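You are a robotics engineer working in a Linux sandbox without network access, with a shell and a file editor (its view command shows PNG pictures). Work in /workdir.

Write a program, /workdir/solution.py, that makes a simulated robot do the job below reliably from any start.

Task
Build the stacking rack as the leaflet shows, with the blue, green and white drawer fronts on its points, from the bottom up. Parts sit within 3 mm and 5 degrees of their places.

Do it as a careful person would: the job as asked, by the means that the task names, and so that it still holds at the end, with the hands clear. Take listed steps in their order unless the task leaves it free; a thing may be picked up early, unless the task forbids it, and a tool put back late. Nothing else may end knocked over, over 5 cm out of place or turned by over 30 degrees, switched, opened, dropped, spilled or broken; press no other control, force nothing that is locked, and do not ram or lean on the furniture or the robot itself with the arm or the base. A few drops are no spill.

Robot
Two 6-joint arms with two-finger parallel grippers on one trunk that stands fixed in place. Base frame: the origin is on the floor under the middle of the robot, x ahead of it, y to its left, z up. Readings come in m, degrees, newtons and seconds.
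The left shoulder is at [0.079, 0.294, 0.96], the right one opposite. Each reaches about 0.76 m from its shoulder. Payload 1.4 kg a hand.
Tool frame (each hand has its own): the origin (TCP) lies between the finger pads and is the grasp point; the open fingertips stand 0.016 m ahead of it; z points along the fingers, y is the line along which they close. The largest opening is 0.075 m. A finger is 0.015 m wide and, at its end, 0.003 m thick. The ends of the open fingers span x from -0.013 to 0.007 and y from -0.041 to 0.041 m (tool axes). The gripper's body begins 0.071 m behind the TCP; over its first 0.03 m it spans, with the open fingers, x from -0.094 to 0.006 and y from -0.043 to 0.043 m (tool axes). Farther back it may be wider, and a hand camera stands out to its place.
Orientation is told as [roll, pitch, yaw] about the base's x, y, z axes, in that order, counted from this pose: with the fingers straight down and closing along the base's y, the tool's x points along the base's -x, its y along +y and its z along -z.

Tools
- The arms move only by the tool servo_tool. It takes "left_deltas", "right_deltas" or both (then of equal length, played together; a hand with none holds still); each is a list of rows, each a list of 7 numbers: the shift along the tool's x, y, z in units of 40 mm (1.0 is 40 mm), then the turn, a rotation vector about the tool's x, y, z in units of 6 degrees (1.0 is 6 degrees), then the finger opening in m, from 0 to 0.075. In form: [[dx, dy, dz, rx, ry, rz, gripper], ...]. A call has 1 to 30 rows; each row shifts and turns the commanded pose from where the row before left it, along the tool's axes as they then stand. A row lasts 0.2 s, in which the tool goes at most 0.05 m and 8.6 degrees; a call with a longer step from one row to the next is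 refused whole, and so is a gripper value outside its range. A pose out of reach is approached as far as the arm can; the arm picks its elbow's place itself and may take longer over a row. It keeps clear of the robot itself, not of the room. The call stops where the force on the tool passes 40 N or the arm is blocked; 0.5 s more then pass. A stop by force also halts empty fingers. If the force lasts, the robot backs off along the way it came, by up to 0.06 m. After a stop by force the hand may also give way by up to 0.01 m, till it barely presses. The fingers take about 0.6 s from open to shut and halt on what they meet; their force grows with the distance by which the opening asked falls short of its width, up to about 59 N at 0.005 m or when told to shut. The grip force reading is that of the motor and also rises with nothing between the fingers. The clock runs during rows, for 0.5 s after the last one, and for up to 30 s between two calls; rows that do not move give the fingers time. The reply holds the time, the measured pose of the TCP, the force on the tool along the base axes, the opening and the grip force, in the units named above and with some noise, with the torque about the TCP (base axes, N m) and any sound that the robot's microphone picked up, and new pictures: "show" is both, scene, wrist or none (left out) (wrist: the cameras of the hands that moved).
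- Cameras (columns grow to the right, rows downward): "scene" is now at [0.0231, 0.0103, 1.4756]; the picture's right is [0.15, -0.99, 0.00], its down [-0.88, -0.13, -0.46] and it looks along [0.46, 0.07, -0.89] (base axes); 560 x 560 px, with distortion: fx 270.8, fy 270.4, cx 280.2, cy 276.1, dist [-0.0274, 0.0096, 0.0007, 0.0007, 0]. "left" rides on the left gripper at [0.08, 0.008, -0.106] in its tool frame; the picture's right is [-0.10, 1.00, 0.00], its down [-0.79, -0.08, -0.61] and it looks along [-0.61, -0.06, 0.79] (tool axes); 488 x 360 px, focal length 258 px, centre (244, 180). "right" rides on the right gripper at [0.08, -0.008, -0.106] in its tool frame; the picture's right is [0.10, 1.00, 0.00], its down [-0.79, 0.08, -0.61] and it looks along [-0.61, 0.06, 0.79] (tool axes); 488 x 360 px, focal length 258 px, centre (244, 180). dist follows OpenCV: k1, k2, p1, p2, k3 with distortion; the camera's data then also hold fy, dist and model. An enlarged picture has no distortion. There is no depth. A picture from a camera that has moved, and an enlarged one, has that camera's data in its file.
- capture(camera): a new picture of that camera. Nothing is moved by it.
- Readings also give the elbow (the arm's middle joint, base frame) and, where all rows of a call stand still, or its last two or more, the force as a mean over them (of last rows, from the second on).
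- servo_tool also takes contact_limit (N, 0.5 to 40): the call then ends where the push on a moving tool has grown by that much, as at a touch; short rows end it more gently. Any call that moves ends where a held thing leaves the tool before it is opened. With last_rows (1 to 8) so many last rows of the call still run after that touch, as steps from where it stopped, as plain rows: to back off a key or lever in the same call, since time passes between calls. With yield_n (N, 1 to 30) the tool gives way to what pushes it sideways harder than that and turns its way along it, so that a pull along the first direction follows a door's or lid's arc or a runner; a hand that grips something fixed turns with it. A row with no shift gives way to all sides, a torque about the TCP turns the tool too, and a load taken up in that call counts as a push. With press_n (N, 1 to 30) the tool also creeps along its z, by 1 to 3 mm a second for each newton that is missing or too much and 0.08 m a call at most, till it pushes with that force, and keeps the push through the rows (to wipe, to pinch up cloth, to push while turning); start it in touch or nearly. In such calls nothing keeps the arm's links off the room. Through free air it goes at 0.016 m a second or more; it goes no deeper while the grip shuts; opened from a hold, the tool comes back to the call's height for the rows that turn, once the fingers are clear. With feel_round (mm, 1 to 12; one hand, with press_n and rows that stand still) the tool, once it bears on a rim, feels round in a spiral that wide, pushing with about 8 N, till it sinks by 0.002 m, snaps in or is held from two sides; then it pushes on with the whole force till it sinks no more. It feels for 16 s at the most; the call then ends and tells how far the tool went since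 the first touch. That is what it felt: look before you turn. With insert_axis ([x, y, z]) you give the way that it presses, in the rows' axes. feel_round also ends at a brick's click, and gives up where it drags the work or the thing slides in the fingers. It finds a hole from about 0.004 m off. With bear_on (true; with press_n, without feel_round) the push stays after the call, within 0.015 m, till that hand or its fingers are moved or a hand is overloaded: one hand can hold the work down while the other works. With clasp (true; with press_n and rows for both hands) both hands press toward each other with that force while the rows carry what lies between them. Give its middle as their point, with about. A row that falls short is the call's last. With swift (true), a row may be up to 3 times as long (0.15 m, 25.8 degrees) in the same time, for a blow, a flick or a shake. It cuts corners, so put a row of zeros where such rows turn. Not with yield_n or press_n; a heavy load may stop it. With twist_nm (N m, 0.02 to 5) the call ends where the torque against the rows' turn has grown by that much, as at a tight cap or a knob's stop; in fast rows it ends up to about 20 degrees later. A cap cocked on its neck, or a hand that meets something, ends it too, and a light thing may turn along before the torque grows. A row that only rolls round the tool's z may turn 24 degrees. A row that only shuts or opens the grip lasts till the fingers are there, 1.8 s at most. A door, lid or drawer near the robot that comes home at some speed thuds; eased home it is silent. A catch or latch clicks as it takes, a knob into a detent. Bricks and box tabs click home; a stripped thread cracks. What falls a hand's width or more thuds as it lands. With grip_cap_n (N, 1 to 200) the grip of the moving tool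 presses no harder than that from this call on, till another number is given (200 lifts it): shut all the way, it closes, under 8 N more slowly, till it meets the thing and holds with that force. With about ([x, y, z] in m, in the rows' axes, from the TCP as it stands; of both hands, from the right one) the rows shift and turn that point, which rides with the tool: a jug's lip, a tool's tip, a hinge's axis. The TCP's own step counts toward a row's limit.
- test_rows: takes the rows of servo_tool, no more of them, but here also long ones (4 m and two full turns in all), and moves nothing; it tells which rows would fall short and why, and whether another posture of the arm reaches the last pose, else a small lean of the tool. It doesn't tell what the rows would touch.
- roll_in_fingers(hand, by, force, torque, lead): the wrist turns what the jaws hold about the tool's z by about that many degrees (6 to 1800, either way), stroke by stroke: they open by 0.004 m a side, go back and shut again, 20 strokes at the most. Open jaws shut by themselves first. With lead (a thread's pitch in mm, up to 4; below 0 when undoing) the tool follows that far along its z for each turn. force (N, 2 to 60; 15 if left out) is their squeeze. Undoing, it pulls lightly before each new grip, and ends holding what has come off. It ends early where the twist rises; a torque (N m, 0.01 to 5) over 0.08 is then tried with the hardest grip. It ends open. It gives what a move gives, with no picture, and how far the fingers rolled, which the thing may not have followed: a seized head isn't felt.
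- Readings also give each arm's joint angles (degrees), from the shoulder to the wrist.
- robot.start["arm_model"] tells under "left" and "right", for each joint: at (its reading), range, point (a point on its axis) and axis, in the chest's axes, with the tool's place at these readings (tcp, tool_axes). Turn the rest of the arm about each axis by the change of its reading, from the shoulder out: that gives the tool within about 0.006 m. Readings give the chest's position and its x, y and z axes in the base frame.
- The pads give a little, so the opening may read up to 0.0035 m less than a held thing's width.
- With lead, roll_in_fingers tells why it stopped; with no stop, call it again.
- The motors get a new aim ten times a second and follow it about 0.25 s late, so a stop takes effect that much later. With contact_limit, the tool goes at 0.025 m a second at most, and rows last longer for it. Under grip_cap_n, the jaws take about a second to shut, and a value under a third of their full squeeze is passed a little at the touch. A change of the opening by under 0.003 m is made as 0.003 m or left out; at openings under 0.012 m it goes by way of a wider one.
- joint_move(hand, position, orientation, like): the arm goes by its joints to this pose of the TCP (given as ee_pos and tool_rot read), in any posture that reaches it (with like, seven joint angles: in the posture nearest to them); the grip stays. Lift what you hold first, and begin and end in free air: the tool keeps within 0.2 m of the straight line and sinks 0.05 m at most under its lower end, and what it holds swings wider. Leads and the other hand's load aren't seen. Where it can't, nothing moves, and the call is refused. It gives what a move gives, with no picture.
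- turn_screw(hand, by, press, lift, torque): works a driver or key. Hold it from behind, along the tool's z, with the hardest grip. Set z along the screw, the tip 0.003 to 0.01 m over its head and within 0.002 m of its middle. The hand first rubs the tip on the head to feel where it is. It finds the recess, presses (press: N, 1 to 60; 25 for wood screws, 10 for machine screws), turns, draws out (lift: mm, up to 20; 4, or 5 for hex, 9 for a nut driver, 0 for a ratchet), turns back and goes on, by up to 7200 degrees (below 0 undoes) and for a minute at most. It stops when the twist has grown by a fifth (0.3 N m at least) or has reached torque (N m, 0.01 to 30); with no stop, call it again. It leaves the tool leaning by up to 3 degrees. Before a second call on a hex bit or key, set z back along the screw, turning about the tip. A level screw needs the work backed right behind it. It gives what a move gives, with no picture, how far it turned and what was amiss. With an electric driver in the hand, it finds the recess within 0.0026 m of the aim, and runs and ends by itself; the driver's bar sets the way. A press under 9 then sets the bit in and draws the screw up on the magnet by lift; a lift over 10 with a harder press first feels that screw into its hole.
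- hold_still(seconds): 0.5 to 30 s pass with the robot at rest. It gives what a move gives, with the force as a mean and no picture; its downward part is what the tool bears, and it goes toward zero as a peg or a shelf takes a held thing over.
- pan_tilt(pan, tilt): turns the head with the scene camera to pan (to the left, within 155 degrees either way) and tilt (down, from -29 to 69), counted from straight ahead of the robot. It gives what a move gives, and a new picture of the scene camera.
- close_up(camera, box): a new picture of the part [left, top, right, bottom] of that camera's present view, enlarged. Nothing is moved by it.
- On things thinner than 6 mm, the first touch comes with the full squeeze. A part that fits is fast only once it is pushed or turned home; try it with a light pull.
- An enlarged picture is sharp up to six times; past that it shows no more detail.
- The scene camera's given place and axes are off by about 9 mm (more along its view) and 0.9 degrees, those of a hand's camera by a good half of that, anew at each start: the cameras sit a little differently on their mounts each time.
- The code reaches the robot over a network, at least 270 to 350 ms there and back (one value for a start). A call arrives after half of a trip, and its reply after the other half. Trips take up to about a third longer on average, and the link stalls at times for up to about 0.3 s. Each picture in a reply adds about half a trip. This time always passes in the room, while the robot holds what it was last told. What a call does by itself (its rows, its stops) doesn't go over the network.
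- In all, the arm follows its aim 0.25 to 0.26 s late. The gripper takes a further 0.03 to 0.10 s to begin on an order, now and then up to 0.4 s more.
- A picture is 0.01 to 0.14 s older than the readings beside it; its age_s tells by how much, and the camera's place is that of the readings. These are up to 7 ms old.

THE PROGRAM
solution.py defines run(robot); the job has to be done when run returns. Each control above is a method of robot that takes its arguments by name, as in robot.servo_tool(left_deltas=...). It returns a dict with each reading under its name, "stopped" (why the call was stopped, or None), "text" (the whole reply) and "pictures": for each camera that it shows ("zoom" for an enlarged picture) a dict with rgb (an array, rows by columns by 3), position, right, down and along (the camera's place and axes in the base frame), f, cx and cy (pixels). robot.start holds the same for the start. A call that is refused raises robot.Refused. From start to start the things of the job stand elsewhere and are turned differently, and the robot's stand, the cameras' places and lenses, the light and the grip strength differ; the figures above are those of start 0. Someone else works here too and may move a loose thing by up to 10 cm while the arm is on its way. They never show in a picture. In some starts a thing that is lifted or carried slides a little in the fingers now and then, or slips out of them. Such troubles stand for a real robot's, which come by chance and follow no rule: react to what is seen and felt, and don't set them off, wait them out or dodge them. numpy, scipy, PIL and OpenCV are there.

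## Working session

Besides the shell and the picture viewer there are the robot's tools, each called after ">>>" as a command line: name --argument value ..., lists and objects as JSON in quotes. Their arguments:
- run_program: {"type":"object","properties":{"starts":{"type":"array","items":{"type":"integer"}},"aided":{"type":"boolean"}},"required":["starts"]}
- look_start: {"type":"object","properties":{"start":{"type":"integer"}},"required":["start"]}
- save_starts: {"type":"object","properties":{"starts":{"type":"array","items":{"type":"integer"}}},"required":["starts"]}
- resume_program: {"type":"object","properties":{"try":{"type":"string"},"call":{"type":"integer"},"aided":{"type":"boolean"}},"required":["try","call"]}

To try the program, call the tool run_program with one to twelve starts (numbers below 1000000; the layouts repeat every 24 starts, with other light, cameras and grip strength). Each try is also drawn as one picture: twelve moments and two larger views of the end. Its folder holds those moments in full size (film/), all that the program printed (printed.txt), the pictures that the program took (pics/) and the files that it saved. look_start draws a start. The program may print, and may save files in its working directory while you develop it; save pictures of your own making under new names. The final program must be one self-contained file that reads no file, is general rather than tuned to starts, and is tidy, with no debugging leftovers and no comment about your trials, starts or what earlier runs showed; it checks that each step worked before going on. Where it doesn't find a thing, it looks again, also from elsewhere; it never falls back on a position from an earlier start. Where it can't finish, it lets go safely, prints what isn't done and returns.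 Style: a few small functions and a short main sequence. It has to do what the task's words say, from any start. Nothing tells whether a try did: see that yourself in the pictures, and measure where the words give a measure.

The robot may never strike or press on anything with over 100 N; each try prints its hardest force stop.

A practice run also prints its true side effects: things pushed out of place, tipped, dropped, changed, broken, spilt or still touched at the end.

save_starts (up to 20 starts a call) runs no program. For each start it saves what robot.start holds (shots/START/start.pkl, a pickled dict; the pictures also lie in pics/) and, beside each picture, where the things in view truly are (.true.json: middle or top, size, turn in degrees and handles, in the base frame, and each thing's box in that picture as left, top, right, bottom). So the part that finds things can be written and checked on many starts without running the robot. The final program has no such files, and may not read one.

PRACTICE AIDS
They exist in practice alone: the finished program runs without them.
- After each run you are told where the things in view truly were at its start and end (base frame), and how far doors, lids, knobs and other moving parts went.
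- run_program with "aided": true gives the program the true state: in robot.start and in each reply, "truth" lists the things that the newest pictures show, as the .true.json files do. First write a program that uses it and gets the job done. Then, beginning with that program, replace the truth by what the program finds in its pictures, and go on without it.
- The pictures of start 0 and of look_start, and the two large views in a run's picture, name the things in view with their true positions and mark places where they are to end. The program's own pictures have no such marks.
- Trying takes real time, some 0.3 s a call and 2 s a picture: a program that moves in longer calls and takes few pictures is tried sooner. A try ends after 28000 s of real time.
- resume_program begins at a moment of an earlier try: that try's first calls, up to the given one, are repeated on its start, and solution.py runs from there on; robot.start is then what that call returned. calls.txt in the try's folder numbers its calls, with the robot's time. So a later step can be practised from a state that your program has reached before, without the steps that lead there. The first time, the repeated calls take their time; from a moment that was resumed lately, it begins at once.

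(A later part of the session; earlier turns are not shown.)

>>> run_program --starts '[420,438,439,440,441,442,443,444,445,446,447,448]' --aided true

```text
start 420: the program ran to its end; ended at 1245 s after 521 calls; force stops 0; side effects: none; picture: runs/059_start420/film.png
truly, at the start (base frame, m): rack base middle [0.563, 0.286, 0.764], turned -113.0 degrees; pointed rail middle [0.323, -0.028, 0.751], turned -8.0 degrees; pointed rail middle [0.394, -0.049, 0.751], turned -5.0 degrees; blue slab front middle [0.49, 0.604, 0.761], turned -94.0 degrees; rack post middle [0.295, -0.158, 0.785], turned -73.0 degrees; rack post middle [0.429, -0.163, 0.785], turned -88.0 degrees; rack post middle [0.601, -0.109, 0.785], turned -76.0 degrees; rack post middle [0.498, -0.132, 0.785], turned -120.0 degrees; pointed rail middle [0.448, 0.01, 0.751], turned 2.0 degrees; pointed rail middle [0.523, 0.003, 0.751], turned -19.0 degrees; green slab front middle [0.625, 0.603, 0.761], turned -96.0 degrees; rack post middle [0.37, -0.18, 0.785], turned -83.0 degrees; rack post middle [0.417, -0.213, 0.785], turned -83.0 degrees; rack post middle [0.496, -0.177, 0.785], turned -76.0 degrees; rack post middle [0.643, -0.236, 0.785], turned -67.0 degrees; pointed rail middle [0.671, 0.031, 0.751], turned -75.0 degrees
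truly, at the end (base frame, m): rack base middle [0.495, 0.315, 0.764], turned -150.0 degrees; pointed rail middle [0.569, 0.358, 0.771], turned 30.0 degrees; pointed rail middle [0.421, 0.273, 0.771], turned 30.0 degrees; blue slab front middle [0.495, 0.315, 0.803], turned -150.0 degrees; rack post middle [0.454, 0.217, 0.817], turned -92.0 degrees; rack post middle [0.454, 0.218, 0.891], turned -47.0 degrees; rack post middle [0.39, 0.328, 0.817], turned 30.0 degrees; pointed rail middle [0.569, 0.358, 0.845], turned 30.0 degrees; pointed rail middle [0.422, 0.272, 0.845], turned 30.0 degrees; green slab front middle [0.496, 0.316, 0.877], turned -150.0 degrees; rack post middle [0.537, 0.413, 0.817], turned 56.0 degrees; rack post middle [0.601, 0.303, 0.891], turned -76.0 degrees; rack post middle [0.537, 0.413, 0.891], turned 43.0 degrees; rack post middle [0.39, 0.328, 0.891], turned 86.0 degrees; pointed rail middle [0.569, 0.358, 0.919], turned -150.0 degrees; pointed rail middle [0.422, 0.273, 0.919], turned 30.0 degrees
[521] The rack is built.

start 438: the program ran to its end; ended at 1303 s after 514 calls; force stops 0; side effects: none; picture: runs/059_start438/film.png
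truly, at the start (base frame, m): rack base middle [0.547, 0.224, 0.764], turned -89.0 degrees; pointed rail middle [0.362, 0.011, 0.751], turned -9.0 degrees; pointed rail middle [0.397, -0.354, 0.751], turned 127.0 degrees; blue slab front middle [0.513, 0.502, 0.761], turned -90.0 degrees; rack post middle [0.366, -0.168, 0.785], turned -110.0 degrees; rack post middle [0.551, -0.073, 0.785], turned -117.0 degrees; rack post middle [0.629, -0.059, 0.785], turned -122.0 degrees; rack post middle [0.717, -0.099, 0.785], turned -56.0 degrees; pointed rail middle [0.456, -0.027, 0.751], turned 27.0 degrees; pointed rail middle [0.673, 0.19, 0.751], turned -174.0 degrees; green slab front middle [0.635, 0.485, 0.761], turned -82.0 degrees; rack post middle [0.341, -0.256, 0.785], turned -92.0 degrees; rack post middle [0.483, -0.254, 0.785], turned -104.0 degrees; rack post middle [0.536, -0.207, 0.785], turned -102.0 degrees; rack post middle [0.742, -0.221, 0.785], turned -80.0 degrees; pointed rail middle [0.639, 0.008, 0.751], turned -77.0 degrees
truly, at the end (base frame, m): rack base middle [0.469, 0.206, 0.764], turned -53.0 degrees; pointed rail middle [0.52, 0.138, 0.771], turned 127.0 degrees; pointed rail middle [0.52, 0.139, 0.845], turned 127.0 degrees; blue slab front middle [0.47, 0.206, 0.803], turned -53.0 degrees; rack post middle [0.571, 0.177, 0.891], turned -53.0 degrees; rack post middle [0.367, 0.237, 0.891], turned 30.0 degrees; pointed rail middle [0.418, 0.275, 0.771], turned 127.0 degrees; pointed rail middle [0.419, 0.275, 0.919], turned -53.0 degrees; green slab front middle [0.47, 0.205, 0.877], turned -53.0 degrees; rack post middle [0.367, 0.236, 0.817], turned -128.0 degrees; rack post middle [0.468, 0.1, 0.891], turned -111.0 degrees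; rack post middle [0.469, 0.1, 0.817], turned -76.0 degrees; pointed rail middle [0.418, 0.275, 0.845], turned -53.0 degrees; pointed rail middle [0.52, 0.139, 0.919], turned -53.0 degrees; white slab front middle [0.47, 0.208, 0.951], turned -54.0 degrees; tie bar middle [0.52, 0.245, 0.926], turned 127.0 degrees
[514] The rack is built.

start 439: the program ran to its end; ended at 1141 s after 484 calls; force stops 0; side effects: none; picture: runs/059_start439/film.png
truly, at the start (base frame, m): rack base middle [0.498, 0.26, 0.764], turned 88.0 degrees; pointed rail middle [0.313, 0.093, 0.751], turned -5.0 degrees; pointed rail middle [0.375, 0.05, 0.751], turned 2.0 degrees; blue slab front middle [0.472, 0.613, 0.761], turned -91.0 degrees; rack post middle [0.325, -0.106, 0.785], turned -80.0 degrees; rack post middle [0.371, -0.072, 0.785], turned -82.0 degrees; rack post middle [0.482, -0.099, 0.785], turned -104.0 degrees; rack post middle [0.524, -0.096, 0.785], turned -80.0 degrees; pointed rail middle [0.442, 0.04, 0.751], turned 0.0 degrees; pointed rail middle [0.477, -0.228, 0.751], turned 97.0 degrees; green slab front middle [0.591, 0.658, 0.761], turned -89.0 degrees; rack post middle [0.38, -0.15, 0.785], turned -98.0 degrees; rack post middle [0.316, -0.174, 0.785], turned -101.0 degrees; rack post middle [0.593, -0.072, 0.785], turned -103.0 degrees; rack post middle [0.502, -0.161, 0.785], turned -106.0 degrees; pointed rail middle [0.554, 0.059, 0.751], turned -116.0 degrees
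truly, at the end (base frame, m): rack base middle [0.469, 0.325, 0.764], turned 54.0 degrees; pointed rail middle [0.519, 0.394, 0.771], turned 54.0 degrees; pointed rail middle [0.419, 0.256, 0.771], turned 54.0 degrees; blue slab front middle [0.47, 0.324, 0.803], turned -126.0 degrees; rack post middle [0.468, 0.432, 0.817], turned 81.0 degrees; rack post middle [0.571, 0.356, 0.891], turned -125.0 degrees; rack post middle [0.468, 0.431, 0.891], turned 62.0 degrees; pointed rail middle [0.519, 0.393, 0.845], turned 54.0 degrees; pointed rail middle [0.519, 0.393, 0.919], turned 54.0 degrees; green slab front middle [0.469, 0.324, 0.877], turned -126.0 degrees; rack post middle [0.367, 0.294, 0.817], turned -73.0 degrees; rack post middle [0.471, 0.219, 0.817], turned -81.0 degrees; rack post middle [0.367, 0.294, 0.891], turned -104.0 degrees; rack post middle [0.471, 0.219, 0.891], turned -94.0 degrees; pointed rail middle [0.419, 0.256, 0.845], turned -126.0 degrees; pointed rail middle [0.419, 0.256, 0.919], turned 54.0 degrees
[484] The rack is built.

start 440: the program ran to its end; ended at 1375 s after 570 calls; force stops 0; side effects: none; picture: runs/059_start440/film.png
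truly, at the start (base frame, m): rack base middle [0.738, 0.089, 0.764], turned -3.0 degrees; pointed rail middle [0.402, -0.417, 0.751], turned 78.0 degrees; pointed rail middle [0.387, -0.118, 0.751], turned 0.0 degrees; blue slab front middle [0.472, 0.465, 0.761], turned -90.0 degrees; rack post middle [0.333, -0.243, 0.785], turned -114.0 degrees; rack post middle [0.337, -0.162, 0.785], turned -97.0 degrees; rack post middle [0.439, -0.24, 0.785], turned -88.0 degrees; rack post middle [0.498, -0.203, 0.785], turned -71.0 degrees; pointed rail middle [0.487, -0.082, 0.751], turned 7.0 degrees; pointed rail middle [0.523, 0.143, 0.751], turned 173.0 degrees; green slab front middle [0.598, 0.482, 0.761], turned 100.0 degrees; rack post middle [0.373, -0.321, 0.785], turned -86.0 degrees; rack post middle [0.296, -0.289, 0.785], turned -90.0 degrees; rack post middle [0.539, -0.195, 0.785], turned -85.0 degrees; rack post middle [0.544, -0.351, 0.785], turned -76.0 degrees; pointed rail middle [0.785, -0.159, 0.751], turned 49.0 degrees
truly, at the end (base frame, m): rack base middle [0.473, 0.21, 0.764], turned 19.0 degrees; pointed rail middle [0.554, 0.237, 0.919], turned 19.0 degrees; pointed rail middle [0.554, 0.237, 0.845], turned 19.0 degrees; blue slab front middle [0.473, 0.211, 0.803], turned -161.0 degrees; rack post middle [0.533, 0.298, 0.817], turned 46.0 degrees; rack post middle [0.574, 0.177, 0.891], turned -108.0 degrees; rack post middle [0.414, 0.122, 0.817], turned -5.0 degrees; pointed rail middle [0.393, 0.182, 0.771], turned 19.0 degrees; pointed rail middle [0.554, 0.238, 0.771], turned -161.0 degrees; green slab front middle [0.473, 0.21, 0.877], turned 19.0 degrees; rack post middle [0.372, 0.243, 0.891], turned -67.0 degrees; rack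 post middle [0.533, 0.298, 0.891], turned 85.0 degrees; rack post middle [0.413, 0.122, 0.891], turned -18.0 degrees; rack post middle [0.372, 0.243, 0.817], turned -10.0 degrees; pointed rail middle [0.393, 0.182, 0.919], turned -161.0 degrees; pointed rail middle [0.393, 0.183, 0.845], turned -161.0 degrees
[570] The rack is built.

start 441: the program ran to its end; ended at 1485 s after 618 calls; force stops 0; side effects: none; picture: runs/059_start441/film.png
truly, at the start (base frame, m): rack base middle [0.519, 0.113, 0.764], turned -81.0 degrees; pointed rail middle [0.3, -0.081, 0.751], turned 3.0 degrees; pointed rail middle [0.365, -0.046, 0.751], turned 8.0 degrees; blue slab front middle [0.465, 0.417, 0.761], turned -91.0 degrees; rack post middle [0.371, -0.256, 0.785], turned -119.0 degrees; rack post middle [0.415, -0.236, 0.785], turned -79.0 degrees; rack post middle [0.5, -0.143, 0.785], turned -86.0 degrees; rack post middle [0.63, -0.194, 0.785], turned -80.0 degrees; pointed rail middle [0.43, -0.117, 0.751], turned -4.0 degrees; pointed rail middle [0.759, 0.069, 0.751], turned 142.0 degrees; green slab front middle [0.614, 0.417, 0.761], turned -106.0 degrees; rack post middle [0.317, -0.244, 0.785], turned -127.0 degrees; rack post middle [0.469, -0.23, 0.785], turned -114.0 degrees; rack post middle [0.543, -0.226, 0.785], turned -74.0 degrees; rack post middle [0.513, -0.291, 0.785], turned -91.0 degrees; pointed rail middle [0.63, -0.096, 0.751], turned 89.0 degrees
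truly, at the end (base frame, m): rack base middle [0.471, 0.131, 0.764], turned -52.0 degrees; pointed rail middle [0.524, 0.064, 0.771], turned 128.0 degrees; pointed rail middle [0.418, 0.198, 0.771], turned 128.0 degrees; blue slab front middle [0.472, 0.131, 0.803], turned -52.0 degrees; rack post middle [0.574, 0.104, 0.891], turned -20.0 degrees; rack post middle [0.473, 0.025, 0.891], turned -108.0 degrees; rack post middle [0.368, 0.158, 0.891], turned -54.0 degrees; pointed rail middle [0.418, 0.198, 0.845], turned 128.0 degrees; pointed rail middle [0.418, 0.198, 0.919], turned 129.0 degrees; green slab front middle [0.472, 0.131, 0.877], turned -52.0 degrees; rack post middle [0.368, 0.158, 0.817], turned -56.0 degrees; rack post middle [0.474, 0.024, 0.817], turned -46.0 degrees; pointed rail middle [0.524, 0.064, 0.845], turned 128.0 degrees; pointed rail middle [0.523, 0.064, 0.919], turned 129.0 degrees; white slab front middle [0.47, 0.13, 0.951], turned -52.0 degrees; tie bar middle [0.521, 0.171, 0.926], turned 128.0 degrees
[510] the left arm fell short: stopped in row 8 (left hand): the held thing 
[618] The rack is built.

start 442: the program ran to its end; ended at 1513 s after 577 calls; force stops 0; side effects: none; picture: runs/059_start442/film.png
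truly, at the start (base frame, m): rack base middle [0.508, 0.174, 0.764], turned -85.0 degrees; pointed rail middle [0.307, -0.048, 0.751], turned 179.0 degrees; pointed rail middle [0.484, -0.426, 0.751], turned -102.0 degrees; blue slab front middle [0.477, 0.497, 0.761], turned -87.0 degrees; rack post middle [0.322, -0.236, 0.785], turned -106.0 degrees; rack post middle [0.393, -0.145, 0.785], turned -54.0 degrees; rack post middle [0.57, -0.193, 0.785], turned -92.0 degrees; rack post middle [0.491, -0.236, 0.785], turned -102.0 degrees; pointed rail middle [0.442, -0.11, 0.751], turned 0.0 degrees; pointed rail middle [0.777, -0.149, 0.751], turned -158.0 degrees; green slab front middle [0.595, 0.493, 0.761], turned -90.0 degrees; rack post middle [0.324, -0.294, 0.785], turned -84.0 degrees; rack post middle [0.517, -0.189, 0.785], turned -73.0 degrees; rack post middle [0.436, -0.268, 0.785], turned -88.0 degrees; rack post middle [0.628, -0.205, 0.785], turned -103.0 degrees; pointed rail middle [0.534, -0.057, 0.751], turned -150.0 degrees
truly, at the end (base frame, m): rack base middle [0.463, 0.208, 0.764], turned -57.0 degrees; pointed rail middle [0.51, 0.137, 0.771], turned -57.0 degrees; pointed rail middle [0.417, 0.279, 0.845], turned -57.0 degrees; blue slab front middle [0.463, 0.207, 0.803], turned -57.0 degrees; rack post middle [0.457, 0.102, 0.891], turned -68.0 degrees; rack post middle [0.457, 0.102, 0.817], turned -115.0 degrees; pointed rail middle [0.51, 0.136, 0.845], turned 123.0 degrees; pointed rail middle [0.51, 0.136, 0.919], turned -57.0 degrees; green slab front middle [0.463, 0.208, 0.877], turned -57.0 degrees; rack post middle [0.363, 0.244, 0.817], turned 23.0 degrees; rack post middle [0.564, 0.171, 0.891], turned 7.0 degrees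; rack post middle [0.363, 0.244, 0.891], turned -42.0 degrees; pointed rail middle [0.417, 0.279, 0.771], turned -56.0 degrees; pointed rail middle [0.417, 0.279, 0.919], turned -57.0 degrees; white slab front middle [0.464, 0.208, 0.951], turned -58.0 degrees; tie bar middle [0.517, 0.243, 0.926], turned 123.0 degrees
[577] The rack is built.

start 443: the program ran to its end; ended at 1072 s after 422 calls; force stops 0; side effects: none; picture: runs/059_start443/film.png
truly, at the start (base frame, m): rack base middle [0.494, 0.189, 0.764], turned 119.0 degrees; pointed rail middle [0.273, -0.015, 0.751], turned -171.0 degrees; pointed rail middle [0.334, -0.06, 0.751], turned 0.0 degrees; blue slab front middle [0.425, 0.543, 0.761], turned -88.0 degrees; rack post middle [0.266, -0.181, 0.785], turned -59.0 degrees; rack post middle [0.377, -0.084, 0.785], turned -83.0 degrees; rack post middle [0.441, -0.101, 0.785], turned -119.0 degrees; rack post middle [0.454, -0.211, 0.785], turned -110.0 degrees; pointed rail middle [0.576, -0.077, 0.751], turned 64.0 degrees; pointed rail middle [0.44, -0.364, 0.751], turned 117.0 degrees; green slab front middle [0.558, 0.475, 0.761], turned -81.0 degrees; rack post middle [0.266, -0.124, 0.785], turned -91.0 degrees; rack post middle [0.358, -0.257, 0.785], turned -68.0 degrees; rack post middle [0.538, -0.19, 0.785], turned -74.0 degrees; rack post middle [0.512, -0.247, 0.785], turned -62.0 degrees; pointed rail middle [0.662, -0.22, 0.751], turned -23.0 degrees
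truly, at the end (base frame, m): rack base middle [0.495, 0.19, 0.764], turned 119.0 degrees; pointed rail middle [0.536, 0.115, 0.771], turned -61.0 degrees; pointed rail middle [0.536, 0.115, 0.845], turned 119.0 degrees; blue slab front middle [0.495, 0.189, 0.803], turned -61.0 degrees; rack post middle [0.399, 0.234, 0.817], turned -46.0 degrees; pointed rail middle [0.455, 0.265, 0.771], turned 119.0 degrees; pointed rail middle [0.536, 0.116, 0.919], turned 119.0 degrees; green slab front middle [0.496, 0.19, 0.877], turned -62.0 degrees; rack post middle [0.48, 0.085, 0.817], turned -121.0 degrees; rack post middle [0.592, 0.146, 0.891], turned 36.0 degrees; rack post middle [0.48, 0.085, 0.891], turned -89.0 degrees; rack post middle [0.398, 0.234, 0.891], turned 11.0 degrees; pointed rail middle [0.455, 0.265, 0.919], turned -61.0 degrees; pointed rail middle [0.455, 0.265, 0.845], turned -61.0 degrees; white slab front middle [0.494, 0.19, 0.951], turned 118.0 degrees; tie bar middle [0.439, 0.159, 0.926], turned -61.0 degrees
[422] The rack is built.

start 444: the program ran to its end; ended at 1444 s after 588 calls; force stops 0; side effects: none; picture: runs/059_start444/film.png
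truly, at the start (base frame, m): rack base middle [0.563, 0.286, 0.764], turned -113.0 degrees; pointed rail middle [0.323, -0.028, 0.751], turned -8.0 degrees; pointed rail middle [0.394, -0.049, 0.751], turned -5.0 degrees; blue slab front middle [0.49, 0.604, 0.761], turned -94.0 degrees; rack post middle [0.295, -0.158, 0.785], turned -73.0 degrees; rack post middle [0.429, -0.163, 0.785], turned -88.0 degrees; rack post middle [0.601, -0.109, 0.785], turned -76.0 degrees; rack post middle [0.498, -0.132, 0.785], turned -120.0 degrees; pointed rail middle [0.448, 0.01, 0.751], turned 2.0 degrees; pointed rail middle [0.523, 0.003, 0.751], turned -19.0 degrees; green slab front middle [0.625, 0.603, 0.761], turned -96.0 degrees; rack post middle [0.37, -0.18, 0.785], turned -83.0 degrees; rack post middle [0.417, -0.213, 0.785], turned -83.0 degrees; rack post middle [0.496, -0.177, 0.785], turned -76.0 degrees; rack post middle [0.643, -0.236, 0.785], turned -67.0 degrees; pointed rail middle [0.671, 0.031, 0.751], turned -75.0 degrees
truly, at the end (base frame, m): rack base middle [0.495, 0.315, 0.764], turned -150.0 degrees; pointed rail middle [0.569, 0.357, 0.771], turned 30.0 degrees; pointed rail middle [0.422, 0.272, 0.771], turned 30.0 degrees; blue slab front middle [0.495, 0.314, 0.803], turned -150.0 degrees; rack post middle [0.601, 0.302, 0.817], turned -61.0 degrees; rack post middle [0.454, 0.217, 0.817], turned -89.0 degrees; rack post middle [0.454, 0.217, 0.891], turned -58.0 degrees; rack post middle [0.39, 0.328, 0.817], turned 19.0 degrees; pointed rail middle [0.57, 0.357, 0.845], turned 30.0 degrees; pointed rail middle [0.422, 0.272, 0.845], turned 30.0 degrees; green slab front middle [0.496, 0.315, 0.877], turned -150.0 degrees; rack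 post middle [0.537, 0.413, 0.817], turned 54.0 degrees; rack post middle [0.601, 0.302, 0.891], turned -69.0 degrees; rack post middle [0.537, 0.413, 0.891], turned 44.0 degrees; rack post middle [0.39, 0.328, 0.891], turned 99.0 degrees; pointed rail middle [0.569, 0.357, 0.919], turned -150.0 degrees
[132] the blue front is not where it was expected.
[588] The rack is built.

start 445: the program ran to its end; ended at 1195 s after 493 calls; force stops 0; side effects: none; picture: runs/059_start445/film.png
truly, at the start (base frame, m): rack base middle [0.509, 0.285, 0.764], turned -95.0 degrees; pointed rail middle [0.304, -0.015, 0.751], turned -8.0 degrees; pointed rail middle [0.439, 0.036, 0.751], turned -12.0 degrees; blue slab front middle [0.474, 0.578, 0.761], turned -90.0 degrees; rack post middle [0.311, -0.146, 0.785], turned -122.0 degrees; rack post middle [0.444, -0.08, 0.785], turned -89.0 degrees; rack post middle [0.456, -0.139, 0.785], turned -96.0 degrees; rack post middle [0.619, -0.142, 0.785], turned -58.0 degrees; pointed rail middle [0.681, -0.064, 0.751], turned 86.0 degrees; pointed rail middle [0.523, -0.01, 0.751], turned -5.0 degrees; green slab front middle [0.615, 0.605, 0.761], turned -81.0 degrees; rack post middle [0.352, -0.211, 0.785], turned -105.0 degrees; rack post middle [0.539, -0.156, 0.785], turned -106.0 degrees; rack post middle [0.438, -0.208, 0.785], turned -123.0 degrees; rack post middle [0.533, -0.21, 0.785], turned -109.0 degrees; pointed rail middle [0.754, 0.16, 0.751], turned -62.0 degrees
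truly, at the end (base frame, m): rack base middle [0.417, 0.293, 0.764], turned -142.0 degrees; pointed rail middle [0.484, 0.345, 0.771], turned 38.0 degrees; pointed rail middle [0.35, 0.24, 0.771], turned 38.0 degrees; blue slab front middle [0.416, 0.293, 0.803], turned -142.0 degrees; rack post middle [0.444, 0.396, 0.817], turned 68.0 degrees; rack post middle [0.311, 0.29, 0.817], turned 36.0 degrees; rack post middle [0.311, 0.29, 0.891], turned 11.0 degrees; pointed rail middle [0.351, 0.24, 0.919], turned 38.0 degrees; pointed rail middle [0.484, 0.346, 0.845], turned 38.0 degrees; green slab front middle [0.416, 0.293, 0.877], turned -142.0 degrees; rack post middle [0.39, 0.19, 0.817], turned -97.0 degrees; rack post middle [0.444, 0.396, 0.891], turned 33.0 degrees; rack post middle [0.523, 0.295, 0.891], turned -129.0 degrees; rack post middle [0.39, 0.19, 0.891], turned -70.0 degrees; pointed rail middle [0.351, 0.24, 0.845], turned -142.0 degrees; pointed rail middle [0.484, 0.346, 0.919], turned 38.0 degrees
[493] The rack is built.

start 446: the program ran to its end; ended at 1493 s after 606 calls; force stops 0; side effects: none; picture: runs/059_start446/film.png
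truly, at the start (base frame, m): rack base middle [0.511, 0.251, 0.764], turned 168.0 degrees; pointed rail middle [0.285, -0.08, 0.751], turned 3.0 degrees; pointed rail middle [0.337, -0.078, 0.751], turned 3.0 degrees; blue slab front middle [0.429, 0.498, 0.761], turned -91.0 degrees; rack post middle [0.303, -0.197, 0.785], turned -72.0 degrees; rack post middle [0.363, -0.202, 0.785], turned -80.0 degrees; rack post middle [0.568, -0.18, 0.785], turned -66.0 degrees; rack post middle [0.478, -0.14, 0.785], turned -59.0 degrees; pointed rail middle [0.404, -0.064, 0.751], turned 0.0 degrees; pointed rail middle [0.482, 0.016, 0.751], turned 180.0 degrees; green slab front middle [0.575, 0.51, 0.761], turned -94.0 degrees; rack post middle [0.248, -0.286, 0.785], turned -80.0 degrees; rack post middle [0.429, -0.307, 0.785], turned -105.0 degrees; rack post middle [0.366, -0.255, 0.785], turned -102.0 degrees; rack post middle [0.517, -0.196, 0.785], turned -109.0 degrees; pointed rail middle [0.737, 0.116, 0.751], turned 133.0 degrees
truly, at the end (base frame, m): rack base middle [0.426, 0.236, 0.764], turned -158.0 degrees; pointed rail middle [0.505, 0.267, 0.771], turned 22.0 degrees; pointed rail middle [0.347, 0.204, 0.771], turned 22.0 degrees; blue slab front middle [0.426, 0.236, 0.803], turned -158.0 degrees; rack post middle [0.481, 0.327, 0.817], turned 63.0 degrees; rack post middle [0.371, 0.145, 0.891], turned 23.0 degrees; rack post middle [0.371, 0.145, 0.817], turned -3.0 degrees; pointed rail middle [0.505, 0.268, 0.845], turned 22.0 degrees; pointed rail middle [0.347, 0.204, 0.845], turned -158.0 degrees; green slab front middle [0.427, 0.236, 0.877], turned -158.0 degrees; rack post middle [0.481, 0.327, 0.891], turned 112.0 degrees; rack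 post middle [0.323, 0.264, 0.891], turned -81.0 degrees; rack post middle [0.529, 0.208, 0.891], turned -99.0 degrees; rack post middle [0.323, 0.264, 0.817], turned -14.0 degrees; pointed rail middle [0.347, 0.204, 0.919], turned 22.0 degrees; pointed rail middle [0.505, 0.267, 0.919], turned -158.0 degrees
[524] the tie does not sit right.
[606] The rack is built.

start 447: the program ran to its end; ended at 1151 s after 495 calls; force stops 0; side effects: none; picture: runs/059_start447/film.png
truly, at the start (base frame, m): rack base middle [0.481, 0.272, 0.764], turned 87.0 degrees; pointed rail middle [0.273, 0.048, 0.751], turned 0.0 degrees; pointed rail middle [0.378, 0.037, 0.751], turned 157.0 degrees; blue slab front middle [0.438, 0.597, 0.761], turned -87.0 degrees; rack post middle [0.272, -0.159, 0.785], turned -107.0 degrees; rack post middle [0.342, -0.115, 0.785], turned -87.0 degrees; rack post middle [0.503, -0.092, 0.785], turned -123.0 degrees; rack post middle [0.627, -0.097, 0.785], turned -96.0 degrees; pointed rail middle [0.335, -0.32, 0.751], turned 91.0 degrees; pointed rail middle [0.45, -0.01, 0.751], turned 0.0 degrees; green slab front middle [0.566, 0.621, 0.761], turned 82.0 degrees; rack post middle [0.418, -0.143, 0.785], turned -68.0 degrees; rack post middle [0.462, -0.259, 0.785], turned -77.0 degrees; rack post middle [0.395, -0.098, 0.785], turned -102.0 degrees; rack post middle [0.535, -0.232, 0.785], turned -61.0 degrees; pointed rail middle [0.499, 0.029, 0.751], turned 177.0 degrees
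truly, at the end (base frame, m): rack base middle [0.385, 0.288, 0.764], turned 40.0 degrees; pointed rail middle [0.45, 0.343, 0.771], turned 40.0 degrees; pointed rail middle [0.32, 0.233, 0.771], turned -140.0 degrees; blue slab front middle [0.385, 0.288, 0.803], turned -139.0 degrees; rack post middle [0.408, 0.392, 0.817], turned 149.0 degrees; rack post middle [0.491, 0.294, 0.891], turned -129.0 degrees; rack post middle [0.279, 0.281, 0.891], turned -6.0 degrees; pointed rail middle [0.321, 0.232, 0.919], turned 41.0 degrees; pointed rail middle [0.321, 0.233, 0.845], turned 40.0 degrees; green slab front middle [0.385, 0.287, 0.877], turned 40.0 degrees; rack post middle [0.279, 0.281, 0.817], turned -60.0 degrees; rack post middle [0.408, 0.391, 0.891], turned 68.0 degrees; rack post middle [0.362, 0.184, 0.817], turned -89.0 degrees; rack post middle [0.362, 0.184, 0.891], turned -31.0 degrees; pointed rail middle [0.45, 0.343, 0.845], turned -139.0 degrees; pointed rail middle [0.45, 0.343, 0.919], turned -139.0 degrees
[495] The rack is built.

start 448: the program ran to its end; ended at 1172 s after 499 calls; force stops 0; side effects: none; picture: runs/059_start448/film.png
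truly, at the start (base frame, m): rack base middle [0.496, 0.31, 0.764], turned -86.0 degrees; pointed rail middle [0.297, 0.127, 0.751], turned 179.0 degrees; pointed rail middle [0.503, 0.135, 0.751], turned -84.0 degrees; blue slab front middle [0.486, 0.608, 0.761], turned -89.0 degrees; rack post middle [0.33, -0.082, 0.785], turned -83.0 degrees; rack post middle [0.371, -0.091, 0.785], turned -90.0 degrees; rack post middle [0.436, -0.096, 0.785], turned -53.0 degrees; rack post middle [0.594, -0.099, 0.785], turned -110.0 degrees; pointed rail middle [0.422, 0.022, 0.751], turned 115.0 degrees; pointed rail middle [0.717, 0.1, 0.751], turned 38.0 degrees; green slab front middle [0.619, 0.612, 0.761], turned -96.0 degrees; rack post middle [0.364, -0.202, 0.785], turned -65.0 degrees; rack post middle [0.412, -0.14, 0.785], turned -80.0 degrees; rack post middle [0.539, -0.113, 0.785], turned -127.0 degrees; rack post middle [0.651, -0.122, 0.785], turned -90.0 degrees; pointed rail middle [0.475, -0.293, 0.751], turned 97.0 degrees
truly, at the end (base frame, m): rack base middle [0.421, 0.293, 0.764], turned -50.0 degrees; pointed rail middle [0.476, 0.228, 0.845], turned -50.0 degrees; pointed rail middle [0.476, 0.228, 0.771], turned -50.0 degrees; blue slab front middle [0.421, 0.293, 0.803], turned -50.0 degrees; rack post middle [0.426, 0.187, 0.817], turned -135.0 degrees; pointed rail middle [0.367, 0.359, 0.771], turned 130.0 degrees; pointed rail middle [0.366, 0.359, 0.845], turned 130.0 degrees; green slab front middle [0.421, 0.294, 0.877], turned -51.0 degrees; rack post middle [0.525, 0.269, 0.891], turned 34.0 degrees; rack post middle [0.317, 0.318, 0.817], turned 7.0 degrees; rack post middle [0.426, 0.187, 0.891], turned -101.0 degrees;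 rack post middle [0.317, 0.317, 0.891], turned -34.0 degrees; pointed rail middle [0.475, 0.228, 0.919], turned 130.0 degrees; pointed rail middle [0.367, 0.359, 0.919], turned 130.0 degrees; white slab front middle [0.421, 0.294, 0.951], turned 130.0 degrees; tie bar middle [0.47, 0.334, 0.926], turned 130.0 degrees
[499] The rack is built.
```

```bash
cd /workdir/dev; ./sm.sh '059*' | sed 's/\[[0-9]*\][LR]:po[0-9]*s\? >\.* //g' | cut -c1-1700; python3 fin.py '059*'
```

```text
=== 059_start420
[30]L:ti4 >.. [45]DRAG [-0.07  0.03 -0.  ] -34  [45]L:ba0 S [78]L:ra11 >.......... [97]L:ra9 >......... S [120]L:bl1 >.... S {bl1 [-0.5 -0.7] true [-0. -0.]} S {bl1 [-0.6 -0.2] true [-0. -0.]} [213]L:ra6 >........ [231]L:ra10s >......... S {bl1 [-0.9 -0.3] true [-0. -0.]} [256]L:gr2 >..... S {gr2 [1.6 0.4] true [2.1 -0.2]} S {gr2 [1.1 0.6] true [1.2 0.3]} S {gr2 [1.1 0.6] true [1.7 1.2]} [383]L:ra7s >.................. [413]R:ra8 >.. [430]L:ra8 >........ S {gr2 [0.5 0.4] true [1.7 1.2]} [454]L:wh3 >..... S {wh3 [1.3 0.7] } [478]L:ti4 >........ [497]L:ti5 >......... S {wh3 [1. 1.] } [521]!! The rack is built. END calls 521 cpu 68
=== 059_start438
[30]L:ti4 >.. [44]L:ti5 >... [59]DRAG [-0.08 -0.02 -0.  ] 33  [59]L:ba0 S [92]L:ra11 >......... [112]L:ra7 >......... S [136]L:bl1 >..... S {bl1 [-0.4 -0.3] true [-0.7 -0.8]} S {bl1 [-0.4 -0.1] true [-0.7 -0.8]} [235]R:ra6 >......... [253]L:ra9 >......... S {bl1 [-0.3 -0.1] true [-0.6 -0.8]} [278]L:gr2 >... S {gr2 [-1.7 -0.1] true [-1.5 -0.2]} S {gr2 [-1.6 0.1] true [-1.5 -0.2]} S {gr2 [-1.7 -0. ] true [-1.5 -0.2]} [401]R:ra8 >......... [419]L:ra10s >......... S {gr2 [-1.7 0.2] true [-1.5 -0.2]} [444]L:wh3 >..... S {wh3 [0.9 -0.1] } [468]L:ti5 >......... [489]L:ti4 >........ S {wh3 [0.3 -1.3] } [514]!! The rack is built. END calls 514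 cpu 66
=== 059_start439
[30]L:ti4 >.. [45]DRAG [-0.03  0.07 -0.  ] -35  [45]L:ba0 S [78]L:ra11 >.......... [96]L:ra10 >........ S [118]L:bl1 >.... S {bl1 [0.5 -1. ] true [-0.3 -1.4]} S {bl1 [-0.2 -0.7] true [-0.2 -1.4]} [206]L:ra9 >........ [222]L:ra8 >......... S {bl1 [-0.2 -0.6] true [-0.2 -1.4]} [247]L:gr2 >..... S {gr2 [-0.2 -1.1] true [-0.3 -1.4]} S {gr2 [-0.6 -0.7] true [-0.9 -0.6]} [339]L:ra7s >........ [357]L:ti4 [366]TOW RA6 [0.03 0.  ] [-0.1   0.03 -0.  ]  >..... >... S [394]L:ra6s >......... S {gr2 [-1. -0.4] true [-0.3 -1.4]} [418]L:wh3 >.... S {wh3 [1.1 0.1] } [441]L:ti4 >......... [459]L:ti5 >........ S {wh3 [0.8 -0.1] } [484]!! The rack is built. END calls 484 cpu 82
=== 059_start440
[30]L:ti4 >.. [45]L:ra8 >.. [60]DRAG [-0.27  0.11 -0.  ] -342  [60]L:ba0 S [126]L:ra8 >........ [142]L:ra11 >......... S [167]L:bl1 >... S {bl1 [0.1 -0.8] true [-0.3 -0.9]} S {bl1 [0.2 -0.8] true [-0.3 -0.9]} [269]L:ra9 >........ [287]R:ra10 >......... S {bl1 [0.5 -0.9] true [-0.3 -0.9]} [312]L:gr2 >... S {gr2 [0.4 -0.3] true [0.1 0.1]} S {gr2 [0.4 -0.5] true [0.1 0. ]} [416]R:ra6 >.. [432]L:ra6 >........ [450]R:ti5 [458]TOW RA7 [0.03 0.  ] [-0.16 -0.04 -0.  ]  >.. >.. S [480]R:ra7 >......... S {gr2 [1. -0.3] true [0.2 0.1]} [505]L:wh3 >.... S {wh3 [0.4 -1.1] } [528]L:ti5 >......... [547]L:ti4 >........ S {wh3 [0.4 0.1] } [570]!! The rack is built. END calls 570 cpu 81
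=== 059_start441
[30]L:ti4 >.. [44]DRAG [-0.05  0.02 -0.  ] 27  [44]L:ba0 S [77]L:ra9 >.......... [96]L:ra11 >......... S [119]L:bl1 >.... S {bl1 [-0.8 -1.1] true [-0.6 -0.8]} S {bl1 [-0.6 -0.7] true [-0.6 -0.7]} [217]R:ra8 >........ [235]L:ra10 >......... S {bl1 [0.9 -0.6] true [-0.6 -0.7]} [260]L:gr2 >.... S {gr2 [-1.9 -0.8] true [-2. -0.8]} [282]L:gr2 >... S {gr2 [-0.5 -0.6] true [-0.6 -0.7]} S {gr2 [-0.4 -0.3] true [-0.6 -0.7]} [375]R:ra7s >........ [391]R:ti5 [400]TOW RA6 [-0.03 -0.  ] [-0.14 -0.08 -0.  ]  >................ >.. S <ra6 0.94/73 table [0.75 0.08 0.74] tilt 0> [447]R:ti5 [454]TOW RA6 [-0.03 -0.  ] [-0.14 -0.08 -0.  ]  >.. >... S [476]R:ra6 >......... S {gr2 [-1.2 -0.4] true [-0.7 -0.8]} [502]L:wh3 [509]STOP/SOUND stopped in ro..held thing left the tool; the commanded pose  [510]!! left arm fell short: stopped in row 8 (left hand): held thing left tool; commanded pose S <wh3 0.98/72 table [0.32 0.45 0.74] tilt 0> [519]L:wh3 [525]STOP/SOUND stopped in ro..held thing left the tool; the commanded pose  [526]!! left arm fell short: stopped in row 8 (left hand): held thing left tool; commanded pose S <wh3 0.98/72 table [0.31 0.45 0.74] tilt 0> [535]L:wh3 >..... S {wh3 [-0.7 0.1] } [558]L:ti5 [566]STOP/SOUND stopped in ro..held thing left the tool; the commanded pose  [567]!! left arm fell short: stopped in row 8 (left hand): held thing left tool; commanded pose S <ti5 0.98/42 table [ 0.41 -0.14 0.74] tilt 0> [577]L:ti5 >........ [595]L:ti4 >........ S {wh3 [-0.4 0.9] } [618]!! The rack is built. END calls 618 cpu 105
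=== 059_start442
[30]L:ti4 >.. [44]DRAG [-0.05  0.04 -0.  ] 27  [44]L:ba0 S [77]L:ra11 >......... [96]L:ra9 >........ S [119]L:bl1 >.... S {bl1 [-0.5 0.3] true [-0.9 0.5]} S {bl1 [-0.4 0.4] true [-0.9 0.6]} [227]L:ra10 >......... [247]R:ra6 >........ S {bl1 [-0.4 0.6] true [-0.9 0.6]} [272]L:gr2 >.... S {gr2 [0.3 0.6] true [-0.1 0.1]} S {gr2 [0.4 0.8] true [-0.1 0.1]} [373]R:ti5 [382]TOW RA7 [0.03 0.  ] [-0.16 -0.04 -0.  ]  >.. >... S <ra7 0.95/75 table [ 0.73 -0.17 0.74] tilt 0> [405]R:ti5 [413]TOW RA7 [0.03 0.  ] [-0.1  -0.02 -0.  ]  >..... >.. S [438]R:ra7 >......... [456]R:ti5 [463]TOW RA8 [-0.03 -0.  ] [-0.08 -0.05 -0.  ]  >... >.. S <ra8 0.91/69 table [0.66 0.09 0.74] tilt 0> [486]R:ra8 >.......... S {gr2 [0.4 0.7] true [-0.1 0. ]} [512]L:wh3 >...... S {wh3 [0.1 0.3] } [537]L:ti5 >........ [553]L:ti4 >........ S {wh3 [-0.1 -0.6] } [577]!! The rack is built. END calls 577 cpu 121
=== 059_start443
[30]L:ra8 >.......... [48]L:ra7 >........ S [72]L:bl1 >.... S {bl1 [-0.3 0. ] true [-0.9 0.5]} S {bl1 [-0.4 0.4] true [-0.9 0.5]} [166]L:ra9 >.......... [186]R:ra10 >........ S {bl1 [-0.3 0.6] true [-0.9 0.5]} [210]L:gr2 >...... S {gr2 [-0.7 -0.4] true [-1.4 -0.2]} S {gr2 [-0.7 -0.4] true [-1.4 -0.2]} [315]R:ra6 >........ [331]R:ra11 >........ S {gr2 [-0.7 -0.1] true [-1.4 -0.2]} [355]L:wh3 >..... S {wh3 [-0.8 0.8] true [439.7 -8.6]} [378]L:ti4 >........ [399]L:ti5 >....... S {wh3 [0.2 0.9] true [439.7 -9.8]} [422]!! The rack is built. END calls 422 cpu 64
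=== 059_start444
[30]L:ti4 >.. [44]DRAG [-0.07  0.03 -0.  ] -35  [44]L:ba0 S [77]L:ra11 >................... [107]L:ra7 >........ S [129]L:bl1 [132]!! blue front is not where it was expected. S <bl1 0.99/73 table [0.51 0.69 0.74] tilt 0> [140]L:bl1 >..... S {bl1 [2.1 1.7] true [1.9 1.2]} [164]L:bl1 >.... S {bl1 [-0.7 -0.4] true [-0.5 -0.9]} S {bl1 [-1. -0.1] true [-0.5 -0.9]} [262]L:ra6 >.......... [280]L:ra8s >......... S {bl1 [-1.2 -0.3] true [-0.5 -0.9]} [303]L:gr2 >.... S {gr2 [1.5 1. ] true [1.4 0.3]} [326]L:gr2 >.... S {gr2 [0.3 -0.4] true [0.9 -0.6]} S {gr2 [-0.5 -0.4] true [0.8 -0.6]} S {gr2 [-0.3 -0.4] true [0.8 -0.6]} [451]L:ra9s >.................. [481]R:ra10 >.. [497]L:ra10 >......... S {gr2 [-0.5 -0.5] true [0.8 -0.6]} [522]L:wh3 >.... S {wh3 [0.6 1. ] } [545]L:ti4 >........ [562]L:ti5 >........... S {wh3 [0.5 0.2] } [588]!! The rack is built. END calls 588 cpu 73
=== 059_start445
[30]L:ti5 >.. [45]L:ti4 >.. [60]DRAG [-0.1   0.01  0.  ] -45  [60]L:ba0 S [101]L:ra10 >......... [119]L:ra9 >......... S [142]L:bl1 >..... S {bl1 [-0.6 0.9] true [-0.8 0.6]} S {bl1 [-0.5 0.9] true [-0.8 0.6]} [232]L:ra7 >........ [249]L:ra8s >......... S {bl1 [-1.  1.1] true [-0.8 0.6]} [274]L:gr2 >.... S {gr2 [-0.5 0.3] true [-1.5 -0.2]} S {gr2 [-1.  0.5] true [-0.9 0.6]} [375]L:ra11 >................. [405]L:ra6s >........ S {gr2 [-1.4 0.6] true [-0.9 0.6]} [428]L:wh3 >.... S {wh3 [-1.1 0.7] } [452]L:ti5 >....... [469]L:ti4 >......... S {wh3 [-1.3 0.4] } [493]!! The rack is built. END calls 493 cpu 73
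=== 059_start446
[30]L:ti4 >.. [44]DRAG [-0.09 -0.02 -0.  ] -328  [44]L:ba0 S [78]L:ra10 >........ [95]L:ra11 >........ S [118]L:bl1 >... S {bl1 [-1. -0.5] true [0. 0.]} S {bl1 [-0.8 -0.5] true [-0.3 -1. ]} [239]L:ra7 >......... [257]L:ra9 >........ S {bl1 [-0.7 -0.5] true [-0.3 -1. ]} [279]L:gr2 >... S {gr2 [-0.6 0.1] true [-0.8 0.2]} S {gr2 [-0.4 -0.1] true [-0.8 0.2]} [371]R:ra6 >.. [388]L:ra6 >......... [406]L:ti4 [414]TOW RA8 [-0.03 -0.  ] [-0.1   0.03 -0.  ]  >... >.. S <ra8 0.89/53 table [0.65 0.15 0.74] tilt 0> [437]L:ra8s >......... S {gr2 [0.1 -0.1] true [-0.8 0.1]} [461]L:wh3 >.... S {wh3 [-0.2 -0.5] true [0.2 -0.5]} [484]L:ti4 >........ [503]L:ti5 >.......... [524]!! tie does not sit right. S S {wh3 [-10.4  0.5] true [0.2 -0.5]} [538]L:wh3 >... [553]L:ti5 >.. [568]L:wh3 >.... [583]L:ti5 >........ S {wh3 [0.3 -0.7] true [1.1 -0.9]} [606]!! The rack is built. END calls 606 cpu 100
=== 059_start447
[30]L:ti4 >.. [44]L:ti5 >.. [58]DRAG [-0.1   0.02 -0.  ] -44  [58]L:ba0 S [100]L:ra11 >......... [117]L:ra10 >......... S [140]L:bl1 >... S {bl1 [0.6 0.5] true [0.6 0.7]} S {bl1 [0.4 0.5] true [0.7 0.7]} [232]L:ra8 >........ [250]L:ra9 >........ S {bl1 [0.2 0.5] true [0.6 0.7]} [273]L:gr2 >... S {gr2 [0.2 -1. ] true [0.1 -1.4]} S {gr2 [0.2 -0.9] true [0.1 -1.4]} [371]L:ra7 >........ [388]R:ra6 >.. [405]L:ra6 >......... S {gr2 [-0.3 -0.8] true [0.1 -1.4]} [430]L:wh3 >....... S {wh3 [-0.4 0.3] } [458]L:ti4 >....... [473]L:ti5 >........ S {wh3 [-0.5 -0.9] } [495]!! The rack is built. END calls 495 cpu 71
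=== 059_start448
[30]L:ti5 >.. [45]L:ti4 >.. [60]DRAG [-0.08 -0.02  0.  ] 34  [60]L:ba0 S [93]L:ra11 >........... [112]L:ra8 >........ S [135]L:bl1 >... S {bl1 [-0.5 -0.2] true [-0. 0.]} S {bl1 [-0.2 -0.1] true [-0.1 0. ]} [225]L:ra9 >......... [242]L:ra6s >........ S {bl1 [-0.3 0.2] true [-0.1 0. ]} [264]L:gr2 >........ S {gr2 [-0.2 1.5] true [-0.3 1.5]} S {gr2 [-0.3 2. ] true [-0.2 1.5]} [373]L:gr2 >... S {gr2 [0.4 -0.4] true [0.6 -0.6]} [394]R:ra7 >......... [413]L:ra10s >........ S {gr2 [0.4 0.1] true [0.7 -0.6]} [437]L:wh3 >.... S {wh3 [0.3 -0.8] } [459]L:ti5 >....... [475]L:ti4 >......... S {wh3 [0.6 -0.5] } [499]!! The rack is built. END calls 499 cpu 69
```

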